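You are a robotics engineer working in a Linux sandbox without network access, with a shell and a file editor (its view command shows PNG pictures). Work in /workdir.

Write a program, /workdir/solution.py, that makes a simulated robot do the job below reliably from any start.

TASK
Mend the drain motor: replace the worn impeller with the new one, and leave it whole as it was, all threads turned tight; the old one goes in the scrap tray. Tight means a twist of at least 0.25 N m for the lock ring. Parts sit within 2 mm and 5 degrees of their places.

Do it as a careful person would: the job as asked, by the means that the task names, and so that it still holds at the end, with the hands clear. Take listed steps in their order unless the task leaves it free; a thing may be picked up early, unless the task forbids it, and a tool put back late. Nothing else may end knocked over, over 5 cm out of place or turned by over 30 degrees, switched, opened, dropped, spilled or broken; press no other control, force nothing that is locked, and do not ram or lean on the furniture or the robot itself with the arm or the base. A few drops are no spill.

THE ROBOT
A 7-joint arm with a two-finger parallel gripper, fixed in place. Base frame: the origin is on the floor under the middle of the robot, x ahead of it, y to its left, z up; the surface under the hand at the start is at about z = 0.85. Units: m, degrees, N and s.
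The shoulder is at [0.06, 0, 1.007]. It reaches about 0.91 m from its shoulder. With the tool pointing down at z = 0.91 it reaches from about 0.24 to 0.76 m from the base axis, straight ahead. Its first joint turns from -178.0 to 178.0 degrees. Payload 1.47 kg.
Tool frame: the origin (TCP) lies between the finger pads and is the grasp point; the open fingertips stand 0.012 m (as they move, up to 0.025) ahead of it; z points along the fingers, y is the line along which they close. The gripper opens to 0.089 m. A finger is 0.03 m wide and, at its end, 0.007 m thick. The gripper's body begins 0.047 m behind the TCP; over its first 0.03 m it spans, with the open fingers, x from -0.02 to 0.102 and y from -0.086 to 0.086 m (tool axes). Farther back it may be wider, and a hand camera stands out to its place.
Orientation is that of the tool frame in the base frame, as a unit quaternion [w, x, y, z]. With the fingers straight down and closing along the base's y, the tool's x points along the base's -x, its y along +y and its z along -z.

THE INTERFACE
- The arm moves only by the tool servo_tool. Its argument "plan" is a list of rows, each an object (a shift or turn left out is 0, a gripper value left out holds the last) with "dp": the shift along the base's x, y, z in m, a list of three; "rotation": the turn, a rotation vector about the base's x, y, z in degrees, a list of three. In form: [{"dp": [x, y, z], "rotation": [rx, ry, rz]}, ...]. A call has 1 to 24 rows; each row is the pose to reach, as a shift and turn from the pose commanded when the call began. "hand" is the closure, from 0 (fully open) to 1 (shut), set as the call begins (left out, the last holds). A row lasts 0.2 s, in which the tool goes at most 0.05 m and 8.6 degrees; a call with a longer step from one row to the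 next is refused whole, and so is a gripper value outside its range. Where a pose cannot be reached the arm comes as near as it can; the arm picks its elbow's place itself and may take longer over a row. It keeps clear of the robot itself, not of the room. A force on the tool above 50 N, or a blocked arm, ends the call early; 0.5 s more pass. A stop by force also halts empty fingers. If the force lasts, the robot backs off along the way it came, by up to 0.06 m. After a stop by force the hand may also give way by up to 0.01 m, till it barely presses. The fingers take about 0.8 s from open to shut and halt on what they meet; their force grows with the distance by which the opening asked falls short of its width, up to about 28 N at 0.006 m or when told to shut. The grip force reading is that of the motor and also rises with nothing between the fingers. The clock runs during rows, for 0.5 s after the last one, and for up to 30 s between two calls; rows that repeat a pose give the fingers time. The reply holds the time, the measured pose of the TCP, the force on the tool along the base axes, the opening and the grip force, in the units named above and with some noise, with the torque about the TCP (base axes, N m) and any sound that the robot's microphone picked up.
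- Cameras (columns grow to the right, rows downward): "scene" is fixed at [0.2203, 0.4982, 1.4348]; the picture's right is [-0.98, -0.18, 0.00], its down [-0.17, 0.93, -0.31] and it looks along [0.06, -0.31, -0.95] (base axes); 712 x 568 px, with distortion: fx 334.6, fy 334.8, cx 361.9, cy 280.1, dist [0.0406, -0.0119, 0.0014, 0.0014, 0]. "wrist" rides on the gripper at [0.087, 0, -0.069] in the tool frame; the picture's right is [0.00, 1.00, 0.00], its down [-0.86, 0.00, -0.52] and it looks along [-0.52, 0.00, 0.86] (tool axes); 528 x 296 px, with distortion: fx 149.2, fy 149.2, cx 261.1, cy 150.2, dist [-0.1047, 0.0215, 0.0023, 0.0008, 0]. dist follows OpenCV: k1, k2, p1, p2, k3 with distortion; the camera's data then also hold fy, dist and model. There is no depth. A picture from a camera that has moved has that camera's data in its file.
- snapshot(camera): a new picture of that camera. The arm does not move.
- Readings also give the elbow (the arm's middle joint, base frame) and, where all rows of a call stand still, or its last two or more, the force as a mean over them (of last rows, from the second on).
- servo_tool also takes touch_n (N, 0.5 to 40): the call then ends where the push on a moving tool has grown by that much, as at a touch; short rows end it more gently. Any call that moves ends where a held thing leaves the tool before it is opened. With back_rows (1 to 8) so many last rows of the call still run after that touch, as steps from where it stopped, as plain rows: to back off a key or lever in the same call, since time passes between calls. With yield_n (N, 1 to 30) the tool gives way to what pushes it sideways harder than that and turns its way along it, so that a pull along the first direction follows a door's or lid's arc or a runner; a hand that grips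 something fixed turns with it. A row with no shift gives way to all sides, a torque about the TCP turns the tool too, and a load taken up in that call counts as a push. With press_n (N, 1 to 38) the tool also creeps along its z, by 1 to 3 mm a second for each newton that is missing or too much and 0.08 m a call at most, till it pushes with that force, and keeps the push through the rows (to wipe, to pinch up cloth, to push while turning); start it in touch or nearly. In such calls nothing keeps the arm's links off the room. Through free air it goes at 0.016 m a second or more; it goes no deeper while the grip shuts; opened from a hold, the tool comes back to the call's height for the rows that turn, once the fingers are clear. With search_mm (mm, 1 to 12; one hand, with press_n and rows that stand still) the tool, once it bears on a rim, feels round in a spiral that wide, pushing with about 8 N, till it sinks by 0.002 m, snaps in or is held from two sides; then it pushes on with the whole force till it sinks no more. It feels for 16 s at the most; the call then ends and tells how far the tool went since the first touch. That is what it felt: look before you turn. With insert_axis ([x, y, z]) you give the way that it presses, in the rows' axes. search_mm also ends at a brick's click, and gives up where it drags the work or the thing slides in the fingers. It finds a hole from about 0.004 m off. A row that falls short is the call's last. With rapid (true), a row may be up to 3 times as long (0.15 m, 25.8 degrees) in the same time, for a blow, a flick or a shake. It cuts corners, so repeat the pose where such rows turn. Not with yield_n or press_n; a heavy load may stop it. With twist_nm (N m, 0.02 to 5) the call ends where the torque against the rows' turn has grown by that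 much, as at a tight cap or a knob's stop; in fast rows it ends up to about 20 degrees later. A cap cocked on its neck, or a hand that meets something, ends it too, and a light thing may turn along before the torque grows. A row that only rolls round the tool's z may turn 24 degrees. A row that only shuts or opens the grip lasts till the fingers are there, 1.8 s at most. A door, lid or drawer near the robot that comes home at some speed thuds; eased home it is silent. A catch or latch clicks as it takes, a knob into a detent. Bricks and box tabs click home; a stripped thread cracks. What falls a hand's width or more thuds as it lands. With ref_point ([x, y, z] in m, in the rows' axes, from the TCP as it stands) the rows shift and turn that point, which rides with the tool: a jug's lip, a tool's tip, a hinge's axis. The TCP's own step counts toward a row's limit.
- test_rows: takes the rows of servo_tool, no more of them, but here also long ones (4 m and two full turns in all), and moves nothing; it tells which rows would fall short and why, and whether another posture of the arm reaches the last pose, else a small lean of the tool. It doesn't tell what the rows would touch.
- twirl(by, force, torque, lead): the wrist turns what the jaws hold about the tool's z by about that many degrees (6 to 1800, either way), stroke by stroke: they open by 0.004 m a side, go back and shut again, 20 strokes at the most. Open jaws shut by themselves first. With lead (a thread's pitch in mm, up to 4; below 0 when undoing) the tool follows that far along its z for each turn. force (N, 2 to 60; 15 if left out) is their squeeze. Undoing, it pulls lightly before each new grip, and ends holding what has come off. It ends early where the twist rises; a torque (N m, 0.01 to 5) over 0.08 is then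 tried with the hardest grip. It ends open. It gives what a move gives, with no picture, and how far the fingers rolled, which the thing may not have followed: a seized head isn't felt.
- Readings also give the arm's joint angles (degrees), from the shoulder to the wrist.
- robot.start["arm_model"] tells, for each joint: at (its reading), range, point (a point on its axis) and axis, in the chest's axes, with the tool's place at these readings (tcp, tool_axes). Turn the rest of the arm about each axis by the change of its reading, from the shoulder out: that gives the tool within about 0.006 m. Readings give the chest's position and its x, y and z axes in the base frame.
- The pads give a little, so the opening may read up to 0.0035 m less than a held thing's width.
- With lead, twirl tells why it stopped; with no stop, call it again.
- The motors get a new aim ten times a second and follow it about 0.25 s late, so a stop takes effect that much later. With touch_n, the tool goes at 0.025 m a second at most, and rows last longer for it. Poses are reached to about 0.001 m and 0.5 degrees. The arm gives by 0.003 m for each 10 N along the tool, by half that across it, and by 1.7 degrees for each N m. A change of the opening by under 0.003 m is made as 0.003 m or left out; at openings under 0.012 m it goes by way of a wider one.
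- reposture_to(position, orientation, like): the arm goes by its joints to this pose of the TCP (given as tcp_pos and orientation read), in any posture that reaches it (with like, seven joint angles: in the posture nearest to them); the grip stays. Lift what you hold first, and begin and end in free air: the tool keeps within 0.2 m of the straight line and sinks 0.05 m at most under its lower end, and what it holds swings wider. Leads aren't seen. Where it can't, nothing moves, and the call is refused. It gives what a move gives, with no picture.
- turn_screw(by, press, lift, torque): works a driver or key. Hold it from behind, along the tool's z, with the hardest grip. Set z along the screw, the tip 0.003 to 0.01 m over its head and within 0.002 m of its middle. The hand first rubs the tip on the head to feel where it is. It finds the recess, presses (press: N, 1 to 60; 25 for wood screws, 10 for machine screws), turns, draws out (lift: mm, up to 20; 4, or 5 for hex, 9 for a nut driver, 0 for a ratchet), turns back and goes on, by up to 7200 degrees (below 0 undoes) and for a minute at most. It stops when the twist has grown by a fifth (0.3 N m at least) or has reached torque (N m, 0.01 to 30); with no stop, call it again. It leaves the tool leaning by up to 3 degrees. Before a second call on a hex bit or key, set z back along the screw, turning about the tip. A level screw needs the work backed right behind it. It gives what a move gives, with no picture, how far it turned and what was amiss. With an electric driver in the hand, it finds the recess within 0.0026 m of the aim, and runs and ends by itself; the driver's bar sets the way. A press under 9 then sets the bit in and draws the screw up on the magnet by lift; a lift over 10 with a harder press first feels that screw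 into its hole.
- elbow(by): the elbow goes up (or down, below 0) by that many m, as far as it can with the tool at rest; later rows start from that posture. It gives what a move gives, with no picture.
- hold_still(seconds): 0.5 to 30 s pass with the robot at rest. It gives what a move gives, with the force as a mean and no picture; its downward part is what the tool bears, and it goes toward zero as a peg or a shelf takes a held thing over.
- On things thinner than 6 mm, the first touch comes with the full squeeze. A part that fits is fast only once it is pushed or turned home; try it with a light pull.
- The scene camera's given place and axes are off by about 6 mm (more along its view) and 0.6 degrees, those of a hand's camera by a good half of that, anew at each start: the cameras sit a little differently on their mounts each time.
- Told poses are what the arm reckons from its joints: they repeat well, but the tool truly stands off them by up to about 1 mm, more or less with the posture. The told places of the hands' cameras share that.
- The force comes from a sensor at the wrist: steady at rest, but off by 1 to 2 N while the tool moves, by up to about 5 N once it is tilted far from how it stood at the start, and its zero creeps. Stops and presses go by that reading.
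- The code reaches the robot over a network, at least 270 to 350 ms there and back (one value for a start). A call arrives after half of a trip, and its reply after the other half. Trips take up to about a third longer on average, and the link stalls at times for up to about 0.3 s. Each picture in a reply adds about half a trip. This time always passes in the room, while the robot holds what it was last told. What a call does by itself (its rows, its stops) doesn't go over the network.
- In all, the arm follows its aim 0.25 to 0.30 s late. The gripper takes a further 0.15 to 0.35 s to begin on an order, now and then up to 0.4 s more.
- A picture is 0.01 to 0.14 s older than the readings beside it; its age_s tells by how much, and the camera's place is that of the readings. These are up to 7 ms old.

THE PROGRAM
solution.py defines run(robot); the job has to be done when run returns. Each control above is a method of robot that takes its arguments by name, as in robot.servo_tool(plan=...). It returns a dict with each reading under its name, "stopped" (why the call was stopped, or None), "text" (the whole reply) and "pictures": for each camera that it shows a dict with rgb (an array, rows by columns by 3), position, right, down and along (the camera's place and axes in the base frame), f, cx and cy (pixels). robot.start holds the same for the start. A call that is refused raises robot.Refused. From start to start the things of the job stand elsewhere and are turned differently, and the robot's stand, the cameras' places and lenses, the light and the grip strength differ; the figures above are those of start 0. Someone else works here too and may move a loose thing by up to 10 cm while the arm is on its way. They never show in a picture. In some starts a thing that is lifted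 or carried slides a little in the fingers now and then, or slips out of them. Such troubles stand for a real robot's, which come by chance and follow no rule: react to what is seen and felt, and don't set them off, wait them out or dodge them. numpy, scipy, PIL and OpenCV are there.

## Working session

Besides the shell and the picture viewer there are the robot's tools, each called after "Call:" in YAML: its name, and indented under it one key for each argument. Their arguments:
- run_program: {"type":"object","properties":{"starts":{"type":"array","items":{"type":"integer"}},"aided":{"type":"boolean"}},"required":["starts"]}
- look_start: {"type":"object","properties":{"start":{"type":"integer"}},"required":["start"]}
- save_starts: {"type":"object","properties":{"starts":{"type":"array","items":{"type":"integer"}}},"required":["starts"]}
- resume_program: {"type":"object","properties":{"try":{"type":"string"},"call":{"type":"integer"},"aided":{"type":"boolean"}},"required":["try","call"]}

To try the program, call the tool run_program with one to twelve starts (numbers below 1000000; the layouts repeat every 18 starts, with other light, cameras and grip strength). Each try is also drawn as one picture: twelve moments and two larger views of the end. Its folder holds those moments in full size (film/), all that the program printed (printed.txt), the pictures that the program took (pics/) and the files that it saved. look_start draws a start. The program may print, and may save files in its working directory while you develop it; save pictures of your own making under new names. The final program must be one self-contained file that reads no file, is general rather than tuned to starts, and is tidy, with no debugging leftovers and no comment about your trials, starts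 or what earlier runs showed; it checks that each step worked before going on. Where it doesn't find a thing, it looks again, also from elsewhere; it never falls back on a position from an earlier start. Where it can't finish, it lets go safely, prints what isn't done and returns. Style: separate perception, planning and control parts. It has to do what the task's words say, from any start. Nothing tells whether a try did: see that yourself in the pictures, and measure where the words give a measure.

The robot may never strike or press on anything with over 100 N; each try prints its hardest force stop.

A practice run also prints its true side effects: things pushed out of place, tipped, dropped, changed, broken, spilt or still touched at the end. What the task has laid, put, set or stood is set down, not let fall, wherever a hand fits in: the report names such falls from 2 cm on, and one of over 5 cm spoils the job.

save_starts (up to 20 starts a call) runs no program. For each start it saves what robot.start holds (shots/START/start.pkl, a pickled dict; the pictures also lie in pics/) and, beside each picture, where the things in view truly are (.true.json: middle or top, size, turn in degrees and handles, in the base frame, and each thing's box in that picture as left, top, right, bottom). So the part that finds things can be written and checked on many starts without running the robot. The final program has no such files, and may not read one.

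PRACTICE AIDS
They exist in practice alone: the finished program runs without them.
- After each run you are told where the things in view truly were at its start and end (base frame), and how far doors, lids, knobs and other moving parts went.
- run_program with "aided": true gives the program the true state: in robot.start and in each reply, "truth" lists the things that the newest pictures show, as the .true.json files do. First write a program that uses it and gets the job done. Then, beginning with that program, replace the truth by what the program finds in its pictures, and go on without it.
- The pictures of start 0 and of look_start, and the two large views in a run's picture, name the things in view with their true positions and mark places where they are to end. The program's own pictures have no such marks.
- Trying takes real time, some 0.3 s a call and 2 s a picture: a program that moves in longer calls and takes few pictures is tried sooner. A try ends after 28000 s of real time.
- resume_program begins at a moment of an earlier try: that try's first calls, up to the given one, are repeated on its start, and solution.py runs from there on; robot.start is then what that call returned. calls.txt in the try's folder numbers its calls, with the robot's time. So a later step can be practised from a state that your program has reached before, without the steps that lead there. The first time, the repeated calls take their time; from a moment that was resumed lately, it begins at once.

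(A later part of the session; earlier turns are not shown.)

```bash
cd /workdir && cat src/10_geometry.py src/15_things.py src/30_planning.py
```

```text
"""Replaces the worn impeller of a drain motor.

The file has five parts: geometry (poses and the shapes of things), perception (finding
those shapes in pictures), planning (where the hand fits), control (moving and feeling)
and the job itself. Lengths are in metres and angles in degrees unless a name says otherwise.
"""
import itertools

import cv2
import numpy as np
from scipy.optimize import least_squares
from scipy.spatial.transform import Rotation

# ======================================================================================
# Geometry
# ======================================================================================

MM = 0.001
UP = np.array([0.0, 0.0, 1.0])


def unit(v):
    v = np.asarray(v, float)
    return v / np.maximum(np.linalg.norm(v, axis=-1, keepdims=True), 1e-12)


def heading(degrees):
    """The level unit vector that points that way."""
    return np.array([np.cos(np.radians(degrees)), np.sin(np.radians(degrees)), 0.0])


def bearing(v):
    return float(np.degrees(np.arctan2(v[1], v[0])))


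def wrap(degrees, period=360.0):
    return (degrees + period / 2) % period - period / 2


def turn(axis, degrees):
    return Rotation.from_rotvec(unit(axis) * degrees, degrees=True).as_matrix()


def angle_between(a, b):
    return float(np.degrees(np.arccos(np.clip(unit(a) @ unit(b), -1, 1))))


def swing(a, b):
    """The least rotation that takes direction a to direction b."""
    axis = np.cross(a, b)
    if np.linalg.norm(axis) < 1e-9:
        axis = np.cross(a, [1.0, 0.1, 0.0])
    return turn(axis, angle_between(a, b))


def level_gap(a, b):
    return float(np.hypot(a[0] - b[0], a[1] - b[1]))


def at_height(point, z):
    return np.array([point[0], point[1], z])


class Pose:
    """A position p and a rotation matrix R."""

    def __init__(self, p, R=None):
        self.p = np.array(p, float)
        self.R = np.eye(3) if R is None else np.array(R, float)

    def __matmul__(self, other):
        return Pose(self.out(other.p), self.R @ other.R)

    def inverse(self):
        return Pose(-self.p @ self.R, self.R.T)

    def out(self, points):
        return np.asarray(points) @ self.R.T + self.p

    def into(self, points):
        return (np.asarray(points) - self.p) @ self.R

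    def shifted(self, by):
        return Pose(self.p + by, self.R)

    def spun(self, degrees):
        return Pose(self.p, self.R @ turn(UP, degrees))

    def spun_like(self, other):
        return Pose(self.p, swing(other.axis, self.axis) @ other.R)

    def stood_at(self, z):
        return Pose(at_height(self.p, z), swing(self.axis, UP) @ self.R)

    def halfway_to(self, other):
        spin = Rotation.from_matrix(other.R @ self.R.T).as_rotvec()
        return Pose((self.p + other.p) / 2, Rotation.from_rotvec(spin / 2).as_matrix() @ self.R)

    def angle_to(self, other):
        return float(np.degrees(Rotation.from_matrix(other.R @ self.R.T).magnitude()))

    @property
    def axis(self):
        return self.R[:, 2]

    @property
    def tilt(self):
        return angle_between(self.axis, UP)


class Lathe:
    """A turned solid about z. Its section is a counter-clockwise list of (r, z) in mm;
    a third entry marks a corner that shows as an edge even where it is no outline."""

    def __init__(self, section, lift=0.0):
        self.section = np.array([corner[:2] for corner in section], float) * MM + [0, lift]
        self.marked = np.array([len(corner) > 2 for corner in section])
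        low, high = self.section[:, 1].min(), self.section[:, 1].max()
        self.middle = np.array([0, 0, (low + high) / 2])
        self.radius = np.hypot(self.section[:, 0].max(), (high - low) / 2)
        self.cell, self.low = 0.1 * MM, low - MM
        cells = np.round((self.section - [0, self.low]) / self.cell).astype(np.int32)
        self.filled = np.zeros((cells[:, 1].max() + 10, cells[:, 0].max() + 10), np.uint8)
        cv2.fillPoly(self.filled, [cells], 1)
        self.filled = cv2.erode(self.filled, np.ones((5, 5), np.uint8)) > 0

    def contains(self, points):
        col = (np.hypot(points[..., 0], points[..., 1]) / self.cell).astype(int)
        row = ((points[..., 2] - self.low) / self.cell).astype(int)
        rows, cols = self.filled.shape
        return self.filled[np.clip(row, 0, rows - 1), np.minimum(col, cols - 1)]

    def distance(self, points):
        offset = np.stack([np.hypot(points[..., 0], points[..., 1]), points[..., 2]], axis=-1)
        offset = offset[..., None, :] - self.section
        side = np.roll(self.section, -1, axis=0) - self.section
        share = np.clip((offset * side).sum(axis=-1) / (side * side).sum(axis=-1), 0, 1)
        gap = np.linalg.norm(offset - share[..., None] * side, axis=-1).min(axis=-1)
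        return np.where(self.contains(points), -gap, gap)

    def skin(self, spacing):
        """Points round each corner of the section."""
        a = np.linspace(0, 2 * np.pi, int(2 * np.pi * self.section[:, 0].max() / spacing) + 1)
        return np.vstack([np.c_[r * np.cos(a), r * np.sin(a), z + 0 * a] for r, z in self.section])

    def edges(self, eye, spacing):
        """Points and tangents of the lines that an eye would see as edges, if unhidden."""
        side = np.roll(self.section, -1, axis=0) - self.section
        normal = unit(np.c_[side[:, 1], -side[:, 0]])
        eye_r, eye_angle = np.hypot(eye[0], eye[1]), np.arctan2(eye[1], eye[0])
        points, tangents = [], []
        for k, (r, z) in enumerate(self.section):
            if r == 0:
                continue
            count = max(12, int(2 * np.pi * r / spacing))
            a = (np.arange(count) + 0.5) * 2 * np.pi / count
            faces = [n[0] * (eye_r * np.cos(a) - r) + n[1] * (eye[2] - z) > 0
                     for n in (normal[k - 1], normal[k])]
            convex = side[k - 1, 0] * side[k, 1] > side[k - 1, 1] * side[k, 0]
            shown = faces[0] | faces[1] if self.marked[k] else (faces[0] ^ faces[1]) & convex
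            a = eye_angle + a[shown]
            points.append(np.c_[r * np.cos(a), r * np.sin(a), np.full(len(a), z)])
            tangents.append(np.c_[-np.sin(a), np.cos(a), 0 * a])
            if normal[k, 0] < 0.2:
                continue
            graze = (r - normal[k, 1] * (eye[2] - z) / normal[k, 0]) / max(eye_r, 1e-6)
            count = int(np.linalg.norm(side[k]) / spacing)
            if abs(graze) < 1 and count:
                rz = self.section[k] + np.outer((np.arange(count) + 0.5) / count, side[k])
                for a in (eye_angle - np.arccos(graze), eye_angle + np.arccos(graze)):
                    spread = np.array([[np.cos(a), np.sin(a), 0], [0, 0, 1]])
                    points.append(rz @ spread)
                    tangents.append(np.tile(unit(side[k] @ spread), (count, 1)))
        return np.vstack(points), np.vstack(tangents)


class Box:
    """A block between two corners, given in mm."""

    def __init__(self, low, high):
        self.low, self.high = np.minimum(low, high) * MM, np.maximum(low, high) * MM
        self.middle, self.half = (self.low + self.high) / 2, (self.high - self.low) / 2
        self.radius = np.linalg.norm(self.half)

    def contains(self, points):
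        return (np.abs(points - self.middle) < self.half - 0.2 * MM).all(axis=-1)

    def edges(self, eye, spacing):
        points, tangents = [np.zeros((0, 3))], [np.zeros((0, 3))]
        for k in range(3):
            i, j = (k + 1) % 3, (k + 2) % 3
            count = int(self.half[k] / spacing)
            for si, sj in ((1, 1), (1, -1), (-1, 1), (-1, -1)):
                if ((si * (eye[i] - self.middle[i]) > self.half[i])
                        != (sj * (eye[j] - self.middle[j]) > self.half[j])):
                    line = np.zeros((count, 3))
                    line[:, i], line[:, j], line[:, k] = si, sj, np.linspace(-0.9, 0.9, count)
                    points.append(self.middle + line * self.half)
                    tangents.append(np.tile(np.eye(3)[k], (count, 1)))
        return np.vstack(points), np.vstack(tangents)

    def distance(self, points):
        beyond = np.abs(points - self.middle) - self.half
        return np.linalg.norm(np.maximum(beyond, 0), axis=-1) + np.minimum(beyond.max(axis=-1), 0)

    def skin(self, spacing):
        """Points all over its faces."""
        lines = [np.linspace(-1, 1, int(np.ceil(2 * h / spacing)) + 1) for h in self.half]
        grid = np.stack(np.meshgrid(*lines), axis=-1).reshape(-1, 3)
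        return self.middle + grid[np.abs(grid).max(axis=1) == 1] * self.half


def hidden_by(solid, points, eye):
    """Which points the solid hides from the eye; all are in the solid's frame."""
    way = unit(eye - points)
    nearest = ((solid.middle - points) * way).sum(axis=1)
    slack = solid.radius ** 2 - ((solid.middle - points) ** 2).sum(axis=1) + nearest ** 2
    chord = np.sqrt(np.maximum(slack, 0))
    crossing = (slack > 0) & (nearest + chord > MM)
    start, end = np.maximum(nearest - chord, 0.5 * MM)[crossing], (nearest + chord)[crossing]
    steps = start[:, None] + np.outer(end - start, np.linspace(0, 1, 60))
    hidden = np.zeros(len(points), bool)
    hidden[crossing] = solid.contains(
        points[crossing, None] + steps[..., None] * way[crossing, None]).any(axis=1)
    return hidden


class Shape:
    """The solids of one thing. The rough ones show no edges, they only hide others."""

    def __init__(self, solids, rough=()):
        self.solids, self.rough = list(solids), list(rough)
        self.skin = np.vstack([solid.skin(8 * MM) for solid in self.solids + self.rough])
        self.bounds = Box(self.skin.min(axis=0) / MM, self.skin.max(axis=0) / MM)

    def edges(self, pose, eye, spacing):
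        """Points and tangents, in its own frame, of the edges that the eye sees."""
        eye = pose.into(eye)
        points, tangents = map(np.vstack, zip(*(s.edges(eye, spacing) for s in self.solids)))
        for solid in self.solids + self.rough:
            shown = ~hidden_by(solid, points, eye)
            points, tangents = points[shown], tangents[shown]
        return points, tangents

    def resting(self, R, floor):
        """Its pose when turned by R, with its middle over a point of the floor that bears it."""
        middle = R @ self.bounds.middle
        return Pose(floor - at_height(middle, (self.skin @ R[2]).min()), R)


# The things of the job. Each has its origin in the middle of its foot.

RING_SECTION = [(24.4, 0), (28, 0.4), (28, 15.9, True), (16.8, 16.9, True), (17.6, 12), (24.4, 12)]
COVER_SECTION = [(17, 0), (19.5, 0), (19.5, 4.5), (23, 5), (23.65, 8.3), (16.5, 8.3), (12.3, 17.2),
                 (12.55, 42.6), (8.7, 42.6, True), (8.3, 17)]
IMPELLER_SECTION = [(3, 0, True), (17.1, 0.3), (17.1, 2.1), (6.7, 2.1), (6.95, 30.1, True),
                    (3, 31, True)]
VANES_SECTION = [(7.5, 2), (16, 2), (16, 11), (7.5, 11)]
VANE_SWEEP = 2
HUB_SECTION = [(3, 14), (6.8, 14), (6.95, 30.1, True), (3, 31, True)]
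HOUSING_SECTION = [(0, 66.3), (23.95, 66.3), (23.9, 73.8), (0, 73.8)]
BASE = Box((-70, -50, 0), (70, 50, 8))
PLATE = Box((-46, -29, 8), (46, 29, 10.5))
STACK = Box((-26, -26, 8), (26, 26, 33))
COIL = Box((24, -30.5, 8), (46.5, 30.5, 39))
TERMINALS = Box((46, -12, 14), (58, 12, 39))
SPOUT = Box((-54, -20, 43), (-15, -2, 61))
HEAD = Box((-24, -24, 50), (24, 24, 74))
BOARD = Box((-280, -95, -11), (280, 95, 0))
TRAY = Box((-40, -60, 0), (40, 60, 22))
TRAY_FLOOR = 4 * MM
TRAY_SOLIDS = [Box((-40, -60, 0), (40, 60, 4))] + [
    wall for side in (-1, 1) for wall in (Box((37 * side, -60, 0), (40 * side, 60, 22)),
                                          Box((-40, 57 * side, 0), (40, 60 * side, 22)))]
MOTOR_SOLIDS = [BASE, PLATE, STACK, COIL, TERMINALS, SPOUT,
                Lathe([(0, 8), (24, 8), (24, 74.5), (3, 74.5), (3, 79.5), (0, 79.5)])]
THREAD_PITCH, THREAD_LENGTH = 3 * MM, 8 * MM
THREAD_TURN = 360 * THREAD_LENGTH / THREAD_PITCH


class Grip:
    """A way to hold a part where it has this width. The pitch is the angle between the fingers
    and the part's axis; for each pitch, heights tells how far up the axis the fingertips go."""

    def __init__(self, width, heights):
        self.width, self.opening = width * MM, (width + 16) * MM
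        self.pitches, self.heights = list(heights), np.array(list(heights.values())) * MM


class Part:
    """A loose, round part. Its seat is its height on the motor, it looks the same again after
    a turn by period, and it can be set down at any of the tilts."""

    def __init__(self, name, colour, section, seat, period, tilts, grips, rough=()):
        self.name, self.colour, self.period, self.tilts = name, colour, period, tilts
        self.seat, self.grips = seat * MM, grips
        self.shape = Shape([Lathe(section)], [Lathe(extra) for extra in rough])
        self.seated = Lathe(section, self.seat)
        cloud = np.random.default_rng(0).uniform(-1, 1, (3000, 3)) * self.shape.bounds.half
        cloud += self.shape.bounds.middle
        self.body = cloud[self.shape.solids[0].contains(cloud)][:40]

    def grip(self, pitch=0):
        return next(grip for grip in self.grips if abs(pitch) < grip.pitches[-1] + 5)


def attitudes(tilts, step=20):
    """Rotations that tip an upright part by each of the tilts, toward all sides."""
    return [turn(heading(yaw), tilt) for tilt in tilts
            for yaw in range(0, 360 if tilt % 180 else 1, step)]


RING = Part("lock ring", "orange", RING_SECTION, seat=65.5, period=10, tilts=(0, 25, 90, 180),
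            grips=[Grip(54.5, {0: 2, 30: 13, 60: 18, 120: 0, 150: 4, 180: 15})])
COVER = Part("pump cover", "pale", COVER_SECTION, seat=70, period=360, tilts=(0, 35, 108),
             grips=[Grip(24.5, {0: 21, 30: 29, 60: 35, 180: 36})])
WORN, NEW = (Part(name, colour, IMPELLER_SECTION, seat=62, period=60, tilts=(0, 38, 115),
                  grips=[Grip(13.5, {0: 16.5, 30: 24, 40: 26}), Grip(33, {50: 10, 90: 9, 180: 7})],
                  rough=[VANES_SECTION])
             for name, colour in (("worn impeller", "brown"), ("new impeller", "white")))
PARTS = (WORN, NEW, COVER, RING)


def head_shape(parts):
    """The motor's round head as it looks with these parts on it."""
    if COVER in parts:
        return Shape([part.seated for part in (COVER, RING) if part in parts])
    return Shape([Lathe(HOUSING_SECTION)] + [Lathe(HUB_SECTION, part.seat) for part in parts])


def motor_shape(parts):
    neck = Lathe([(0, 33), (22, 33), (22, 65), (0, 65)])
    return Shape([BASE, COIL] + head_shape(parts).solids, [STACK, SPOUT, neck])


def finger_reach(opening):
    """How far the fingertips stand ahead of the TCP."""
    return float(np.interp(opening / MM, [0, 13, 25, 40, 56, 70, 89],
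                           [24.7, 25.4, 25.4, 24.4, 22.2, 19.0, 12.4])) * MM


def hand_boxes(opening):
    """The fingers, the gripper's body and the camera, in the tool frame."""
    tip, inner = finger_reach(opening) / MM, opening / MM / 2
    boxes = [Box((-20, -50, -77), (30, 50, -47))]
    for side in (-1, 1):
        for half, outer, near, far in ((15, 7, tip - 45, tip), (12, 13, tip - 45, tip - 12),
< truncated lines 348-455 >
...[-1:] + [part.seated for part in self.mounted]
        return self.motor.p[2] + max(solid.section[:, 1].max() for solid in solids)

    def rise(self, part):
        """How far a part has to be lifted from its seat to clear the motor's head."""
        return self.head_top - self.seat(part).p[2]

    def on_axis(self, pose):
        """Whether a part with this pose sits on the motor's head."""
        return level_gap(pose.p, self.motor.p) < 8 * MM and pose.tilt < 15

    def out_of_the_way(self, part):
        pose = self.loose.get(part)
        return bool(pose) and level_gap(pose.p, self.motor.p) > 0.1

    def floor(self, points):
        """The height of what a part would lie on at these places; NaN off the working area."""
        heights = np.where(near_board(self.board, 0)(points), self.bench_height, np.nan)
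        tops = [(self.board, BOARD, 0), (self.tray, TRAY, TRAY_FLOOR)]
        tops += [(self.motor, box, box.high[2]) for box in (BASE, PLATE, STACK, COIL, HEAD)]
        for pose, box, top in tops:
            if pose:
                over = (np.abs(pose.into(points) - box.middle) < box.half)[..., :2].all(axis=-1)
                heights[over] = pose.p[2] + top
        return heights

    def under(self, point):
        """An upright pose on whatever lies under a point."""
        return Pose(at_height(point, np.fmax(self.floor(point[None])[0], self.bench_height)))

    def obstacles(self, skip=()):
        """Solids and their poses. Behind the board stands the leaflet, leaning back,
        and higher up the rest of the workshop."""
        far_edge = self.board @ Pose([0, BOARD.high[1], BOARD.low[2]])
        leaning = far_edge @ Pose([0, 0, 0], turn([1, 0, 0], -18))
        solids = [(Box((-900, -900, -100), (900, 900, 0)), far_edge), (BOARD, self.board),
                  (Box((-900, 0, -50), (900, 300, 400)), leaning),
                  (Box((-900, 50, 300), (900, 300, 900)), far_edge)]
        solids += [(solid, self.motor) for solid in MOTOR_SOLIDS]
        solids += [(solid, self.tray) for solid in TRAY_SOLIDS if self.tray]
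        for part in PARTS:
            if part not in skip and self.pose_of(part):
                solids += [(solid, self.pose_of(part))
                           for solid in part.shape.solids + part.shape.rough]
        return solids

    def clearance(self, points, skip=()):
        """How near the points come to anything, up to 5 cm."""
        least = 0.05
        for solid, pose in self.obstacles(skip):
            local = pose.into(points)
            local = local[np.linalg.norm(local - solid.middle, axis=1) < solid.radius + least]
            if len(local):
                least = min(least, solid.distance(local).min())
        return least

    def hop(self, start, goal, body):
        """A way to the goal that lifts the body (points in the tool frame) over what is between."""
        poses = [start] + line(start, goal, step=0.02)
        lifts = []
        for pose in poses:
            room = []
            for lift in np.arange(0, 0.2, 0.008):
                room.append(self.clearance(pose.out(body) + lift * UP))
                if room[-1] >= TRAVEL_MARGIN:
                    break
            if max(room) < 4 * MM:
                raise Setback("there is no free way for the hand")
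            lifts.append(0.008 * np.argmax(room))
        heights = np.array([pose.p[2] for pose in poses]) + lifts
        path = [start]
        for k, pose in enumerate(poses):
            height = heights[max(k - 2, 0):k + 3].max()
            path += line(path[-1], Pose(at_height(pose.p, height), pose.R))
        return path[1:] + line(path[-1], goal)

    def route(self, start, goal, body):
        """A hop to the goal or, with no room to turn there, hops by way of the near side."""
        try:
            return self.hop(start, goal, body)
        except Setback:
            near = [end.shifted(0.06 * UP - 0.08 * heading(azimuth(end.p)))
                    for end in (start, goal)]
            return [pose for ends in zip([start] + near, near + [goal])
                    for pose in self.hop(*ends, body)]

    def accessible(self, tool, body, skip, least):
        """Whether the hand has room at a pose, and on its way there along the fingers."""
        return (reachable(tool) and reachable(tool.shifted(-APPROACH * tool.axis))
                and all(self.clearance(tool.out(body) - back * tool.axis, skip) >= room
                        for back, room in ((0, least), (APPROACH / 2, least), (APPROACH, 5 * MM))))

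    def in_sight(self, tool, target):
        """Whether the motor leaves the wrist camera a free view of a target."""
        eye = tool.out(CAMERA_PLACE)
        ray = target + np.outer(np.linspace(0.25, 1, 16), eye - target)
        solids = MOTOR_SOLIDS + [part.seated for part in self.mounted]
        return level_gap(target, self.motor.p) < 0.04 or all(
            solid.distance(self.motor.into(ray)).min() > 10 * MM for solid in solids)

    def viewpoints(self, target, body, holding):
        """Two poses for close looks at a target from sides that differ well, or none."""
        options = []
        for side in range(-25, -336, -15):
            yaw = azimuth(target) + side
            for height, ahead in itertools.product((0.04, 0.06, 0.085, 0.12, 0.16),
                                                   (0.04,) if holding else (0, -0.03, 0.04)):
                tool = tool_down(target + height * UP + ahead * heading(yaw), yaw)
                if (reachable(tool) and self.in_sight(tool, target)
                        and self.clearance(tool.out(body)) >= TRAVEL_MARGIN):
                    cost = height + abs(ahead) + 0.0003 * abs(side - EASY_ROLL)
                    options.append((cost, side, tool))
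                    break
        pairs = [(a[0] + b[0] + 0.002 * max(0, 90 - abs(wrap(a[1] - b[1]))), (a[2], b[2]))
                 for a, b in itertools.combinations(options, 2)]
        return min(pairs, key=lambda pair: pair[0])[1] if pairs else ()

    def rest(self):
        """A pose before the motor, high over the bench and clear of everything."""
        direction = azimuth(self.motor.p)
        return tool_down(SHOULDER + 0.38 * heading(direction) + 0.12 * UP, direction + EASY_ROLL)

    def circuit(self, body):
        """Poses round the motor, at various distances, from which to calibrate the camera."""
        for side, height, ahead in ((-25, 0.15, 0), (-70, 0.15, 0.05), (-115, 0.145, 0),
                                    (-160, 0.19, 0), (-205, 0.16, -0.02)):
            yaw = azimuth(self.motor.p) + side
            tool = tool_down(self.motor.p + height * UP + ahead * heading(yaw), yaw)
            if reachable(tool) and self.clearance(tool.out(body)) > 8 * MM:
                yield tool

    def lookouts(self, near, body):
        """Poses for overviews: of a place from two sides, then along the whole board."""
        along = [self.board.out([x, -0.05, 0]) for x in (0.15, -0.15, 0.3, -0.3)]
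        for place, side in zip([near, near] + along, itertools.cycle((-40, -110))):
            for distance in np.arange(min(level_gap(place, SHOULDER), 0.55), 0.28, -0.03):
                point = SHOULDER + distance * heading(azimuth(place))
                tool = tool_down(at_height(point, self.board.p[2] + 0.21), azimuth(place) + side)
                if reachable(tool) and self.clearance(tool.out(body)) > 0.03:
                    yield tool
                    break

    def ring_grip(self):
        """Where the TCP stands when it grips the lock ring in its seat."""
        return self.seat(RING).out(gripping(RING, 0, 0, 0).p)

    def stroke(self):
        """The lowest and highest roll between which the hand can turn on the lock ring."""
        point = self.ring_grip()
        body = hand_points(RING.grip().opening)
        body, best = body[body[:, 2] < -25 * MM], (-24, -24)
        for high in range(-24, -300, -10):
            low = high + 10
            while low > high - 120 and low > -320 and self.clearance(
                    tool_down(point, azimuth(point) + low - 10).out(body), [RING]) > 8 * MM:
                low -= 10
            if high - low > best[1] - best[0]:
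                best = low, high
            if high - low == 120:
                break
        if best[1] - best[0] < 40:
            raise Setback("there is no room to turn the lock ring")
        return best

    def best_tool(self, options, body, skip, least):
        """Of (tool pose, cost) options, the one that weighs room against cost best, or None."""
        best, lowest = None, np.inf
        for tool, cost in sorted(options, key=lambda option: option[1]):
            if cost >= lowest:
                break
            if self.accessible(tool, body, skip, least):
                upper = tool.out(body[body[:, 2] < -10 * MM])
                cost += max(0, 20 - self.clearance(upper, skip) / MM)
                if cost < lowest:
                    best, lowest = tool, cost
        return best

    def grasp(self, part, yaw):
        """A tool pose that takes a part, along its axis if it can, with the yaw as near as may
        be. Failing that it is pitched, best so that the camera is on top once the part stands."""
        pose = self.pose_of(part)
        rounds = [(part.grip(), [0], [0])] + [
            (grip, [pitch for pitch in range(-170, 180, 10) if part.grip(pitch) is grip], (8, 6, 4))
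            for grip in part.grips]
        for grip, pitches, depths in rounds:
            options = []
            for pitch, spin, depth in itertools.product(pitches, range(0, 360, 10), depths):
                tool = pose @ gripping(part, pitch, spin, depth * MM)
                if lean(tool) < 42:
                    options.append((tool, awkwardness(tool, yaw) + 0.4 * abs(pitch)
                                    + 30 * (pitch < -30) - 2 * depth))
            tool = self.best_tool(options, hand_points(grip.opening), [part], 1.2 * MM)
            if tool:
                return tool

    def crowding(self, point):
        """How much the motor, the leaflet and steps in the floor hem a place in, from 0 up."""
        round_it = self.floor(point + square(0.04, 0.01).reshape(-1, 3))
        return (np.mean(round_it != self.under(point).p[2])
                + 10 * max(0, 0.13 - level_gap(point, self.motor.p))
                + 10 * max(0, self.board.into(point)[1] - 0.02))

    def escapes(self, part):
        """Level shifts that a loose part has room for, those that lead into the open first."""
        pose = self.loose[part]
        skin, middle = pose.out(part.shape.skin) + 3 * MM * UP, pose.out(part.shape.bounds.middle)
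        ways = [length * heading(angle)
                for angle in range(0, 360, 20) for length in (0.04, 0.06, 0.09)]
        ways.sort(key=lambda way: self.crowding(middle + way) + 2 * np.linalg.norm(way))
        for way in ways:
            if (self.crowding(middle + way) < self.crowding(middle)
                    and all(self.clearance(skin + s * way, [part]) > -MM
                            for s in (0.1, 0.25, 0.5, 0.75, 1))):
                yield way

    def pushing(self, part, yaw):
        """A pose of the shut hand beside a loose part and a shift that pushes it out, or None."""
        pose, body = self.loose[part], hand_points(0)
        foot = at_height(pose.out(part.shape.bounds.middle), pose.out(part.shape.skin)[:, 2].min())
        leans = [np.eye(3)] + [turn(heading(side), 25) for side in range(0, 360, 90)]
        for way in self.escapes(part):
            options = []
            for tipped, spin, back, height in itertools.product(leans, range(0, 360, 30),
                                                                (22, 28, 35, 44), (6, 13)):
                R = tipped @ turn(UP, bearing(way) + spin) @ DOWNWARD
                tips = foot + (height * UP - back * unit(way)) * MM
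                tool = Pose(tips - finger_reach(0) * R[:, 2], R)
                options.append((awkwardness(tool, yaw) + back + 2 * height
                                + 15 * abs(R[:, 0] @ unit(way)), tool))
            for _, tool in sorted(options, key=lambda option: option[0]):
                if (self.accessible(tool, body, (), 1.5 * MM)
                        and all(self.clearance(tool.out(body) + s * way, [part]) > MM
                                for s in (0.25, 0.5, 0.75, 1))):
                    return tool, way

    def placing(self, part, hold, places, yaw, period=10):
        """A tool pose that gives a held part one of these poses (the earlier, the better),
        turned about its own axis as is handiest, best by a multiple of the period; or None."""
        options = []
        for (rank, place), spin in itertools.product(enumerate(places), range(0, 360, 10)):
            tool = place.spun(spin) @ hold.inverse()
            if lean(tool) < 76:
                options.append((tool, awkwardness(tool, yaw) + 5 * rank / len(places)
                                + 8 * (spin % period > 0)))
        return self.best_tool(options, hand_points(part.grip(lean(hold)).opening), [part], 0.5 * MM)

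    def setting_down(self, part, hold, spots, yaw):
        """A tool pose that puts a held part on one of the spots, as upright as the hold allows."""
        for tilt in part.tilts:
            places = [part.shape.resting(R, spot) for spot in spots for R in attitudes([tilt])]
            tool = self.placing(part, hold, places, yaw)
            if tool:
                return tool

    def parking(self, view):
        """A few bare places on the bench near the motor, with room for the hand all round."""
        spots = np.vstack([bare_spots([view], at_height(self.motor.p, self.bench_height), "wood"),
                           bare_spots([view], self.motor.p, "grey")])
        spots = spots[np.abs(self.floor(spots) - spots[:, 2]) < 2 * MM]
        body, chosen = hand_points(0.08), []
        for spot in sorted(spots, key=lambda spot: level_gap(spot, self.motor.p)
                           + 2 * max(0, abs(level_gap(spot, SHOULDER) - 0.47) - 0.1)):
            tool = tool_down(spot + 0.025 * UP, azimuth(spot) + EASY_ROLL)
            if (len(chosen) < 16 and level_gap(spot, self.motor.p) > 0.14
                    and all(level_gap(spot, other) > 0.05 for other in chosen)
                    and all(level_gap(spot, pose.p) > 0.095 for pose in self.loose.values())
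                    and reachable(tool)
                    and self.clearance(tool.out(body[body[:, 2] < -10 * MM])) > 0.02):
                chosen.append(spot)
        return chosen

    def tray_spots(self):
        return [self.tray.out([0, y, TRAY_FLOOR]) for y in (0, 0.022, -0.022)]

    def in_tray(self, pose):
        local = self.tray.into(pose.out(WORN.shape.bounds.middle))
        return (np.abs(local[:2]) < TRAY.half[:2] - 10 * MM).all() and local[2] < 25 * MM
```

```bash
cd /workdir && sed -n 92,107p src/15_things.py; sed -n 1,100p src/30_planning.py; cat src/40_control.py
```

```text
def hand_boxes(opening):
    """The fingers, the gripper's body and the camera, in the tool frame."""
    tip, inner = finger_reach(opening) / MM, opening / MM / 2
    boxes = [Box((-20, -50, -77), (30, 50, -47))]
    for side in (-1, 1):
        for half, outer, near, far in ((15, 7, tip - 45, tip), (12, 13, tip - 45, tip - 12),
                                       (17, 18, tip - 55, tip - 38), (17, 42, -77, tip - 55)):
            boxes.append(Box((-half, side * inner, near), (half, side * (inner + outer), far)))
    return boxes


CAMERA_PLACE, CAMERA_AXIS = np.array([0.087, 0, -0.069]), unit([-0.5172, 0, 0.8558])
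CAMERA_BODY = Box((30, -25, -100), (102, 25, -55))
WRIST_BODY = Lathe([(45, -80), (48, -130), (52, -180), (52, -230), (52, -280), (0, -280)][::-1])


# ======================================================================================
# Planning
# ======================================================================================

SHOULDER = np.array([0.06, 0.0, 1.007])
BENCH_HEIGHT = 0.85
DOWNWARD = np.diag([-1.0, 1.0, -1.0])
EASY_ROLL = -70
TRAVEL_MARGIN = 15 * MM
APPROACH = 50 * MM


class Setback(Exception):
    """A step did not go as planned; it can be tried again after a fresh look."""


def azimuth(point):
    return bearing(point - SHOULDER)


def tool_down(position, yaw):
    """The fingers straight down, the camera looking along the heading yaw."""
    return Pose(position, turn(UP, yaw) @ DOWNWARD)


def lean(tool):
    return 180 - tool.tilt


def roll(tool):
    """The tool's yaw counted from the arm's azimuth. It runs from -360 to 0,
    which are the two stops of the last joint."""
    yaw = bearing(-swing(tool.axis, -UP) @ tool.R[:, 0])
    return (yaw - azimuth(tool.p)) % 360 - 360


def awkwardness(tool, yaw):
    return abs(wrap(roll(tool) + azimuth(tool.p) - yaw)) / 20 + lean(tool) / 10


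def reachable(tool):
    wrist = tool.p - 0.247 * tool.axis - SHOULDER
    level = np.hypot(wrist[0], wrist[1])
    outward = abs(wrap(bearing(tool.axis) - azimuth(tool.p))) < 45
    return (level > 0.22 and np.linalg.norm(wrist) > 0.27
            and np.hypot(level - 0.076, wrist[2]) < 0.64
            and lean(tool) < (76 if outward else 42) and -342 < roll(tool) < -18)


def line(start, goal, step=0.035, turn_step=7.5):
    """Poses on the straight way to a goal, turning the way round that the wrist can go."""
    ends = start, goal
    lean_a, lean_b = (Rotation.from_matrix(swing(-UP, end.axis)).as_rotvec() for end in ends)
    yaw_a, yaw_b = (roll(end) + azimuth(end.p) for end in ends)
    turning = abs(yaw_b - yaw_a) + np.degrees(np.linalg.norm(lean_b - lean_a))
    count = int(max(np.linalg.norm(goal.p - start.p) / step, turning / turn_step)) + 1
    return [Pose(start.p + s * (goal.p - start.p),
                 Rotation.from_rotvec(lean_a + s * (lean_b - lean_a)).as_matrix()
                 @ turn(UP, yaw_a + s * (yaw_b - yaw_a)) @ DOWNWARD)
            for s in np.arange(1, count + 1) / count]


def hand_points(opening):
    """Points all over the hand and the wrist, in the tool frame."""
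    return np.vstack([box.skin(10 * MM if box.high[2] > 0 else 22 * MM)
                      for box in hand_boxes(opening) + [CAMERA_BODY]] + [WRIST_BODY.skin(25 * MM)])


def gripping(part, pitch, spin, depth):
    """The tool's pose in a part's frame as it grips the part. Pitched, its fingers reach
    across the part's axis by up to depth."""
    R, across = turn(UP, spin) @ turn([0, 1, 0], pitch) @ DOWNWARD, abs(np.sin(np.radians(pitch)))
    grip = part.grip(pitch)
    height = np.interp(abs(pitch), grip.pitches, grip.heights)
    return Pose(height * UP - (finger_reach(grip.width) - depth * across) * R[:, 2], R)


class World:
    """What is known to stand on the bench, and where the hand fits in between."""

    def __init__(self, board, motor):
        self.board, self.motor, self.tray = board, motor, None
        self.mounted = [WORN, COVER, RING]
        self.loose = {}

    @property
    def bench_height(self):
        return self.board.p[2] + BOARD.low[2]

    def seat(self, part):
        return self.motor.shifted(part.seat * UP)

    def pose_of(self, part):
        return self.seat(part) if part in self.mounted else self.loose.get(part)

    @property
    def head_top(self):
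        solids = MOTOR_SOLIDS[-1:] + [part.seated for part in self.mounted]


# ======================================================================================
# Control
# ======================================================================================

FULL_OPENING = 0.089
STILL = {"dp": [0.0, 0.0, 0.0]}


class Slip(Setback):
    """A part has left the fingers."""

    def __init__(self, part, pose):
        super().__init__(f"the {part.name} slipped out of the fingers")
        self.part, self.pose = part, pose


class Arm:
    """Moves the tool, keeping track of the pose last commanded and of what the fingers hold."""

    def __init__(self, robot):
        self.robot, self.reading = robot, robot.start
        self.pose = self.measured
        self.part = self.hold = None

    @property
    def measured(self):
        w, x, y, z = self.reading["orientation"]
        return Pose(self.reading["tcp_pos"], Rotation.from_quat([x, y, z, w]).as_matrix())

    @property
    def opening(self):
        return self.reading["gripper_width"]

    @property
    def grip(self):
        return self.part.grip(lean(self.hold))

    def body(self):
        """Points on the hand and on what it holds, in the tool frame."""
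        carried = [self.hold.out(self.part.shape.skin)] if self.part else []
        return np.vstack([hand_points(self.opening)] + carried)

    def call(self, control, **arguments):
        try:
            self.reading = control(**arguments)
        except self.robot.Refused as refusal:
            self.pose = self.measured
            raise Setback(f"the robot refused a move ({refusal})") from None

    def servo(self, rows, **options):
        """One call of the servo. Tells whether it ran to its end."""
        self.call(self.robot.servo_tool, plan=rows, **options)
        if self.reading["stopped"] or "press_n" in options:
            self.pose = self.measured
        if self.part and (self.opening < self.grip.width - 5 * MM
                          or "left the tool" in (self.reading["stopped"] or "")):
            part, self.part = self.part, None
            raise Slip(part, self.measured @ self.hold)
        return not self.reading["stopped"]

    def follow(self, path, **options):
        """Runs through poses. Tells whether the last was reached."""
        while path:
            leg, path = path[:21], path[21:]
            rows = [{"dp": (pose.p - self.pose.p).tolist(),
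                     "rotation": Rotation.from_matrix(pose.R @ self.pose.R.T)
                     .as_rotvec(degrees=True).tolist()} for pose in leg]
            self.pose = leg[-1]
            if not self.servo(rows + ([] if path else rows[-1:]), **options):
                return False
            if (np.linalg.norm(self.measured.p - self.pose.p) > 8 * MM
                    or self.measured.angle_to(self.pose) > 5):
                self.pose = self.measured
                return False
        return True

    def travel(self, path):
        """Follows a path through free air, and takes half of what it misses by into account."""
        if not self.follow(path):
            raise Setback("the arm did not get where it was sent")
        self.pose = self.pose.halfway_to(self.measured)

    def move(self, goal, step=0.02):
        self.travel(line(self.pose, goal, step))

    def rise(self, height):
        """Goes up as far as it can, and meanwhile toward the middle of the arm's reach."""
        ease = np.clip(0.42 - level_gap(self.pose.p, SHOULDER), -height, height)
        goal = self.pose.shifted(height * UP + ease * heading(azimuth(self.pose.p)))
        self.follow(line(self.pose, goal, step=0.01))

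    def back_off(self, distance):
        """Draws the hand back along the fingers, or upward where the arm cannot go that way."""
        if not self.follow(line(self.pose, self.pose.shifted(-distance * self.pose.axis), 0.01)):
            self.rise(distance)

    def feel(self, goal, newtons):
        """Moves gently toward a goal. Tells whether the tool touched something on the way."""
        self.follow(line(self.pose, goal, step=2.5 * MM), touch_n=newtons)
        return bool(self.reading["stopped"])

    def feel_for_hole(self):
        self.servo([STILL] * 4, press_n=8, search_mm=4)

    def set_opening(self, width):
        self.part = None
        self.servo([STILL], hand=float(np.clip(1 - width / FULL_OPENING, 0, 1)))

    def close_on(self, part, grip):
        self.set_opening(0)
        if abs(self.opening - grip.width) > 3 * MM:
            self.set_opening(grip.opening)
            raise Setback(f"the fingers did not close on the {part.name}")

    def twist(self, degrees, pitch, rate, **options):
        """Turns the tool about the vertical at so many degrees a row, following a thread.
        Gives how far it turned."""
        start = self.pose
        goal = Pose(start.p + degrees / 360 * pitch * UP, turn(UP, degrees) @ start.R)
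        self.follow(line(start, goal, turn_step=rate), **options)
        return roll(self.pose) - roll(start)

    @property
    def torque(self):
        """The clockwise torque that the tool puts on what it grips."""
        return self.reading["ft_torque"][2]

    def unfold(self, goal):
        """Goes to a pose by the joints, into the plain posture with the elbow up."""
        x, y, z, w = Rotation.from_matrix(goal.R).as_quat().tolist()
        posture = [azimuth(goal.p), 5, 0, 90, 0, 85, -180 - roll(goal)]
        self.call(self.robot.reposture_to, position=goal.p.tolist(), orientation=[w, x, y, z],
                  like=posture)
        self.pose = self.measured

    def picture(self):
        return self.robot.snapshot(camera="wrist")["pictures"]["wrist"]
```

```bash
cd /workdir && cat src/50_job.py
```

```text
# ======================================================================================
# The job
# ======================================================================================

TRIES = 8
TIGHT = 0.25
LOOKING_OPENING = 0.08


class Job:
    """The steps of the repair. Each can be begun again from whatever a setback left behind."""

    def __init__(self, robot):
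        self.arm, self.camera = Arm(robot), WristCamera()
        self.first_picture = robot.start["pictures"]["wrist"]
        self.world = None
        self.doubts = {}

    @property
    def yaw(self):
        return azimuth(self.world.motor.p) + EASY_ROLL

    def doubt(self, matter, amiss):
        """Whether to break off over something that seems amiss. Not twice running: by then it
        has been looked into, and the arm goes on by feel."""
        self.doubts[matter] = amiss and not self.doubts.get(matter)
        return self.doubts[matter]

    # Looking

    def look(self, past_part=True):
        view = self.camera.view(self.arm.picture(), self.arm.measured.p, self.arm.opening)
        if past_part and self.arm.part:
            view.mask((view.tool @ self.arm.hold).out(self.arm.part.shape.skin))
        return view

    def go(self, goal):
        self.arm.travel(self.world.route(self.arm.pose, goal, self.arm.body()))

    def open_to(self, width):
        """Sets the empty fingers' opening from a little higher up, as their tips move in an arc."""
        self.go(self.arm.pose.shifted(0.02 * UP))
        self.arm.set_opening(width)

    def look_round(self, target):
        """Two close views of a place from different sides, or none if it is out of reach."""
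        arm = self.arm
        if not arm.part and arm.opening < LOOKING_OPENING - 5 * MM:
            self.open_to(LOOKING_OPENING)
        views = []
        for tool in sorted(self.world.viewpoints(target, arm.body(), bool(arm.part)),
                           key=lambda tool: abs(roll(tool) - roll(arm.pose))):
            self.go(tool)
            views.append(self.look())
        return views

    def overviews(self, near):
        """Views from high up, first of a place and then of the rest of the board."""
        for tool in self.world.lookouts(near, self.arm.body()):
            self.go(tool)
            yield self.look()

    def survey(self):
        """Finds the board and the motor, in the first picture or else from other places."""
        arm = self.arm
        views = [self.camera.view(self.first_picture, arm.measured.p, arm.opening)]
        for direction in (45, 15, 75, -15, 105, None):
            board = find_board(views[-2:], at_height(arm.pose.p, BENCH_HEIGHT - BOARD.low[2]))
            motor = board and find_motor(views[-1:], board, [WORN, COVER, RING])
            if motor:
                break
            if direction is None:
                raise Setback("the motor is not to be seen")
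            arm.unfold(tool_down(SHOULDER + 0.36 * heading(direction) + 0.16 * UP, direction - 40))
            views.append(self.look())
        self.world = World(board, motor)
        arm.unfold(self.world.rest())

    def calibrate(self):
        """Measures the camera's mount and the motor together, and feels the motor's height."""
        world, arm = self.world, self.arm
        head = head_shape(world.mounted)
        views = [self.look()]
        world.motor = find_motor(views, world.board, world.mounted) or world.motor
        for tool in world.circuit(arm.body()):
            self.go(tool)
            views.append(self.look())
        world.motor = self.camera.calibrate(views, head, world.motor)
        if len(views) < 4 or min(match([view], head, world.motor) for view in views) < 0.4:
            raise Setback("the pictures of the motor do not agree")
        top = world.seat(RING).p + RING.shape.bounds.high[2] * UP
        touch = tool_down(top + finger_reach(0.037) * UP, self.yaw)
        self.go(touch.shifted(0.05 * UP))
        arm.set_opening(0.037)
        if not motor_stands(self.look(), world.motor, world.mounted, 3 * MM):
            raise Setback("the motor has moved")
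        arm.move(touch.shifted(12 * MM * UP))
        if not arm.feel(touch.shifted(-8 * MM * UP), 2):
            raise Setback("the lock ring is not where it was seen")
        rise = (arm.measured.p[2] - touch.p[2]) * UP
        arm.move(touch.shifted(0.05 * UP))
        world.motor = self.camera.calibrate(views, head, world.motor.shifted(rise))
        world.board = find_board(views, world.board.p + rise) or world.board.shifted(rise)
        world.motor = settle_motor(views, turned_motor(views, world.motor), world.mounted)

    def find_motor_anew(self):
        world = self.world
        for view in self.overviews(world.motor.p):
            motor = find_motor([view], world.board, world.mounted)
            if motor:
                if level_gap(motor.p, world.motor.p) > 5 * MM:
                    world.motor = motor
                return
        raise Setback("the motor is not to be seen")

    def measure_motor(self):
        """Measures the motor from two sides. Gives the views."""
        world, shape = self.world, motor_shape(self.world.mounted)
        for _ in range(2):
            views = self.look_round(at_height(world.motor.p, world.head_top))
            guess = slid(views, shape, world.motor, square(9 * MM, 1.5 * MM))
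            motor = settle_motor(views, turned_motor(views, guess), world.mounted)
            if match(views, head_shape(world.mounted), motor) > 0.38:
                world.motor = motor
                return views
            self.find_motor_anew()
        raise Setback("the motor does not look as it should")

    def locate_tray(self, views=()):
        world = self.world
        for view in itertools.chain(views, self.overviews((world.tray or world.motor).p)):
            tray = find_tray([view], world.board)
            if tray:
                world.tray = tray
                return
        raise Setback("the scrap tray is not to be seen")

    def guesses(self, part):
        """Places worth a close look for a part: where it was last, then what overviews show."""
        world, tried = self.world, []
        last = world.loose.get(part)
        if last:
            yield last
        for view in self.overviews((last or world.motor).p):
            for other in PARTS:
                if other is not part and world.pose_of(other):
                    view.mask(world.pose_of(other).out(other.shape.skin))
            centre, half = (last.p, 0.25) if last else (world.board.p, 0.4)
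            guess = scan(view, part, centre, half, world.floor, tried)
            if guess:
                tried.append(guess.p)
                yield guess.spun_like(last or guess)

    def inspect(self, part, guess, looks=2):
        """Takes a close look for a part, and another if it lies well off the guess.
        Notes its pose and gives the views, or None if it is not there."""
        world = self.world
        world.loose[part] = guess
        views = self.look_round(guess.out(part.shape.bounds.middle) + 15 * MM * UP)
        del world.loose[part]
        if level_gap(guess.p, world.motor.p) < 0.04 and sits(views, part, world.seat(part)):
            world.mounted.append(part)
            return views
        pose = views and find_part(views, part, guess, world.floor)
        if not pose:
            return None
        if looks > 1 and level_gap(pose.p, guess.p) > 0.025:
            return self.inspect(part, pose, looks - 1)
        world.loose[part] = pose
        return views

    def locate(self, part):
        """Finds a part that is thought to be loose and measures its pose. Gives the views."""
        for guess in self.guesses(part):
            views = self.inspect(part, guess)
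            if views:
                return views
        raise Setback(f"the {part.name} is not to be seen")

    # Taking and setting down

    def push_out(self, part):
        """Pushes a part gently out of a tight place with the shut fingers."""
        world, arm = self.world, self.arm
        push = world.pushing(part, self.yaw)
        if push:
            tool, way = push
            self.open_to(0)
            self.go(tool.shifted(-APPROACH * tool.axis))
            if not arm.feel(tool, 4):
                arm.feel(tool.shifted(way), 4)
                world.loose[part] = world.loose[part].shifted(0.8 * (arm.pose.p - tool.p))
            arm.back_off(0.04)

    def grip(self, part):
        """Measures a part and closes the fingers on it. Gives its pose in the tool frame."""
        world, arm = self.world, self.arm
        if part not in world.mounted:
            self.locate(part)
        if part in world.mounted:
            self.measure_motor()
        pose = world.pose_of(part)
        threaded = part is RING and world.on_axis(pose)
        tool = world.grasp(part, azimuth(pose.p) + world.stroke()[0] if threaded else self.yaw)
        if not tool:
            if part in world.loose and not world.on_axis(pose):
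                self.push_out(part)
            raise Setback(f"there was no room to grip the {part.name}")
        hold = tool.inverse() @ pose
        grip = part.grip(lean(hold))
        self.open_to(grip.opening)
        self.go(tool.shifted(-APPROACH * tool.axis))
        view = self.look()
        there = (motor_stands(view, world.motor, world.mounted, 1.5 * MM) if part in world.mounted
                 else match([view], part.shape, pose) > 0.25)
        if self.doubt("place", not there):
            raise Setback(f"the {part.name} has moved")
        arm.move(tool.shifted(-0.035 * tool.axis))
        if arm.feel(tool, 5):
            raise Setback(f"the fingers met something beside the {part.name}")
        arm.close_on(part, grip)
        hold.p[[0, 2]] = arm.measured.into(pose.p)[[0, 2]]
        return hold

    def take(self, part):
        """Grips a part and draws it clear. Tells whether it was taken standing and from above."""
        world, arm = self.world, self.arm
        hold, pose = self.grip(part), world.pose_of(part)
        if part is RING and world.on_axis(pose):
            self.unscrew()
        if part in world.mounted:
            world.mounted.remove(part)
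        world.loose.pop(part, None)
        arm.part, arm.hold = part, hold
        start = arm.pose
        rise = max(world.head_top - pose.p[2], 0) if world.on_axis(pose) else 0
        if arm.feel(start.shifted((rise + 8 * MM) * UP), 6):
            arm.feel(start, 4)
            self.let_go()
            raise Setback(f"the {part.name} does not come free")
        return pose.tilt < 4 and lean(start) < 6

    def let_go(self):
        arm = self.arm
        self.world.loose[arm.part] = arm.measured @ arm.hold
        arm.set_opening(arm.grip.opening)
        arm.back_off(0.03)

    def set_down(self, tool):
        """Brings the held part to rest by feel, at about this pose of the tool."""
        arm, part = self.arm, self.arm.part
        self.go(tool.shifted(0.025 * UP))
        arm.feel(tool.shifted(-10 * MM * UP), 3)
        if self.doubt("height", arm.measured.p[2] > tool.p[2] + 10 * MM):
            arm.move(tool.shifted(0.04 * UP))
            raise Setback(f"something lies under the {part.name}")
        self.let_go()
        pose = self.world.loose[part]
        if pose.tilt < 50:
            self.world.loose[part] = pose.stood_at(pose.out(part.shape.skin)[:, 2].min())

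    def park(self):
        """Puts the held part on a bare place of the bench, as upright as its hold allows."""
        world, arm = self.world, self.arm
        self.go(arm.pose.shifted(0.02 * UP))
        best, least = None, np.inf
        for view in itertools.chain([self.look()], self.overviews(world.motor.p)):
            tool = world.setting_down(arm.part, arm.hold, world.parking(view), self.yaw)
            if tool and (tool @ arm.hold).tilt < least:
                best, least = tool, (tool @ arm.hold).tilt
            if least < max(lean(arm.hold) - 30, 50):
                break
        if not best:
            raise Setback("there is no free place on the bench")
        self.set_down(best)

    # The lock ring's thread

    def regrip(self, new_roll, height):
        """Opens the fingers round the ring, turns back and grips it again."""
        arm, motor = self.arm, self.world.motor
        arm.set_opening(RING.grip().opening)
        tool = tool_down(at_height(motor.p, height), azimuth(motor.p) + new_roll)
        arm.travel(line(arm.pose, tool))
        arm.close_on(RING, RING.grip())

    def ring_is_free(self):
        arm = self.arm
        start = arm.pose
        if not arm.feel(start.shifted(4 * MM * UP), 3):
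            return True
        arm.follow([start])
        return False

    def unscrew(self):
        """Undoes the gripped ring stroke by stroke, till a light pull lifts it."""
        arm, world = self.arm, self.world
        first, last = world.stroke()
        turned = 360 * (world.pose_of(RING).p[2] - world.seat(RING).p[2]) / THREAD_PITCH
        while turned < THREAD_TURN + 500:
            if turned > THREAD_TURN - 200 and self.ring_is_free():
                return
            if roll(arm.pose) > first + 30:
                self.regrip(first, arm.pose.p[2])
            if turned < 15:
                turned += arm.twist(15, THREAD_PITCH, 1.5, twist_nm=0.9)
            turned += arm.twist(last - roll(arm.pose), THREAD_PITCH, 7.5, twist_nm=0.6)
            if arm.reading["stopped"]:
                raise Setback("the lock ring does not turn")
        raise Setback("the lock ring does not come off")

    def run_down(self):
        """Turns the ring, which rests on its thread, down till it bears."""
        arm, home = self.arm, self.world.ring_grip()[2]
        last, first = self.world.stroke()
        self.regrip(first, home + THREAD_LENGTH)
        turned = 0
        while turned < THREAD_TURN + 600:
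            if roll(arm.pose) < last + 10:
                self.regrip(first, max(arm.pose.p[2], home + MM))
            near_home = arm.pose.p[2] < home + 3 * MM
            rate, limit = (2.5, 0.15) if near_home else (7.5, 0.25)
            turned -= arm.twist(max(last - roll(arm.pose), -20 * rate), THREAD_PITCH, rate,
                                twist_nm=limit)
            if arm.reading["stopped"] or arm.torque > limit:
                if not near_home:
                    raise Setback("the lock ring binds before it is home")
                return
        raise Setback("the lock ring does not take its thread")

    def tighten(self):
        """Turns the ring on in small steps, bearing down on the motor to keep it in place.
        The margin over what counts as tight is given up in part if the fingers keep slipping."""
        arm, world = self.arm, self.world
        for grip, margin in enumerate((0.14, 0.14, 0.12, 0.1, 0.07, 0.05)):
            self.regrip(world.stroke()[1] - 4 * grip, world.ring_grip()[2] + 0.5 * MM)
            arm.follow([arm.pose.shifted(-3 * MM * UP)])
            for _ in range(10):
                arm.twist(-2.5 if arm.torque < TIGHT else -1.7, 0, 1.3)
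                if arm.torque > TIGHT + margin:
                    return
        raise Setback("the lock ring does not get tight")

    # The steps

    def take_stock(self):
        self.locate_tray()
        self.locate(NEW)

    def set_aside(self, part):
        if not self.world.out_of_the_way(part):
            self.take(part)
            self.park()

    def worn_is_scrapped(self):
        world = self.world
        self.locate_tray(() if WORN in world.mounted else self.locate(WORN))
        return WORN in world.loose and world.in_tray(world.loose[WORN])

    def scrap_worn(self):
        world, arm = self.world, self.arm
        if self.worn_is_scrapped():
            return
        self.take(WORN)
        self.go(tool_down(world.tray.p + 0.11 * UP - 0.03 * heading(self.yaw), self.yaw))
        self.locate_tray([self.look()])
        tool = world.setting_down(WORN, arm.hold, world.tray_spots(), self.yaw)
        if not tool:
            raise Setback("there is no room to reach into the scrap tray")
        self.set_down(tool)
        if not self.worn_is_scrapped():
            raise Setback("the worn impeller is not in the tray")

    def line_up(self, part):
        """Brings the held part before the motor and checks both.
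        Gives the tool's pose with the part in its seat."""
        world, arm = self.world, self.arm
        for _ in range(3):
            yaw = azimuth(world.motor.p) + world.stroke()[1] if part is RING else self.yaw
            tool = world.placing(part, arm.hold, [world.seat(part)], yaw, part.period)
            if not tool:
                raise Setback(f"there is no room to fit the {part.name}")
            self.go(tool.shifted((world.rise(part) + 0.016) * UP - 0.04 * tool.R[:, 0]))
            view = self.look(past_part=False)
            if has_slid(view, part, arm.hold):
                raise Setback(f"the {part.name} has slid in the fingers")
            view.mask((view.tool @ arm.hold).out(part.shape.skin))
            if motor_stands(view, world.motor, world.mounted, 0.8 * MM):
                return tool
            self.measure_motor()
        raise Setback("the motor does not stay in place")

    def seat_part(self, part):
        """Takes a part and lowers it into its seat, the lock ring onto its thread."""
        world, arm = self.world, self.arm
        if not self.take(part):
            self.park()
            if not self.take(part):
                raise Setback(f"the {part.name} does not stand yet")
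        tool = self.line_up(part)
        above = tool.shifted((world.rise(part) + 0.016) * UP)
        rest = tool.shifted(THREAD_LENGTH * UP) if part is RING else tool
        arm.move(above)
        arm.move(above.shifted(-8 * MM * UP))
        arm.feel(rest.shifted(-7 * MM * UP), 4 if part is RING else 6)
        if arm.measured.p[2] > rest.p[2] + 1.5 * MM:
            arm.feel_for_hole()
        if arm.measured.p[2] > rest.p[2] + 1.5 * MM:
            arm.move(Pose(at_height(arm.pose.p, above.p[2]), arm.pose.R), step=0.01)
            raise Setback(f"the {part.name} does not go into its seat")

    def fit_on(self, part):
        world, arm = self.world, self.arm
        self.seat_part(part)
        if part is RING:
            world.loose[RING] = world.seat(RING).shifted(THREAD_LENGTH * UP)
            self.run_down()
            self.tighten()
        world.loose.pop(part, None)
        world.mounted.append(part)
        arm.set_opening(part.grip().opening)
        arm.back_off(0.035)
        try:
            if not sits(self.measure_motor(), part, world.seat(part)):
                raise Setback(f"the {part.name} does not sit in its place")
        except Setback:
            world.mounted.remove(part)
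            world.loose[part] = world.seat(part)
            raise

    def withdraw(self):
        """Gets the hand empty and takes it clear of the work."""
        arm = self.arm
        if arm.part:
            self.park()
        else:
            arm.set_opening(min(arm.opening + 0.016, FULL_OPENING))
            arm.back_off(0.04)
        try:
            self.go(self.world.rest())
        except Setback:
            arm.rise(0.12)
        arm.unfold(self.world.rest())

    def recover(self, setback):
        """Clears the hand and takes a fresh look at the motor and at what has been lost."""
        world = self.world
        if isinstance(setback, Slip):
            world.loose[setback.part] = world.under(setback.pose.p)
        self.withdraw()
        self.find_motor_anew()
        if isinstance(setback, Slip):
            self.locate(setback.part)

    def attempt(self, step, *arguments):
        """Does a step, beginning it again after a setback. Tells whether it is done."""
        setback = None
        for _ in range(TRIES):
            try:
                if setback and self.world:
                    self.recover(setback)
                step(*arguments)
                return True
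            except (Setback, ValueError, cv2.error) as error:
                setback = error
                print(f"Setback: {error}.")
        return False

    def give_up(self):
        """Leaves what is held on whatever lies under it, if there is no better place."""
        arm = self.arm
        for put_down_here in (False, True):
            try:
                if arm.part and put_down_here:
                    arm.feel(Pose(at_height(arm.pose.p, BENCH_HEIGHT), arm.pose.R), 3)
                    self.let_go()
                return self.withdraw()
            except Setback as error:
                print(f"Setback: {error}.")

    def run(self):
        steps = [("find the motor", self.survey),
                 ("measure the motor", self.calibrate),
                 ("find the tray and the new impeller", self.take_stock),
                 ("take the lock ring off", self.set_aside, RING),
                 ("take the pump cover off", self.set_aside, COVER),
                 ("put the worn impeller in the tray", self.scrap_worn),
                 ("fit the new impeller", self.fit_on, NEW),
                 ("fit the pump cover", self.fit_on, COVER),
                 ("fit and tighten the lock ring", self.fit_on, RING),
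                 ("check that the worn impeller is still in the tray", self.scrap_worn),
                 ("move the hand clear", self.withdraw)]
        for k, (_, *step) in enumerate(steps):
            if not self.attempt(*step):
                if self.world:
                    self.give_up()
                print("Not done: " + "; ".join(entry[0] for entry in steps[k:]) + ".")
                return
        print("The drain motor is mended.")


def run(robot):
    Job(robot).run()
```

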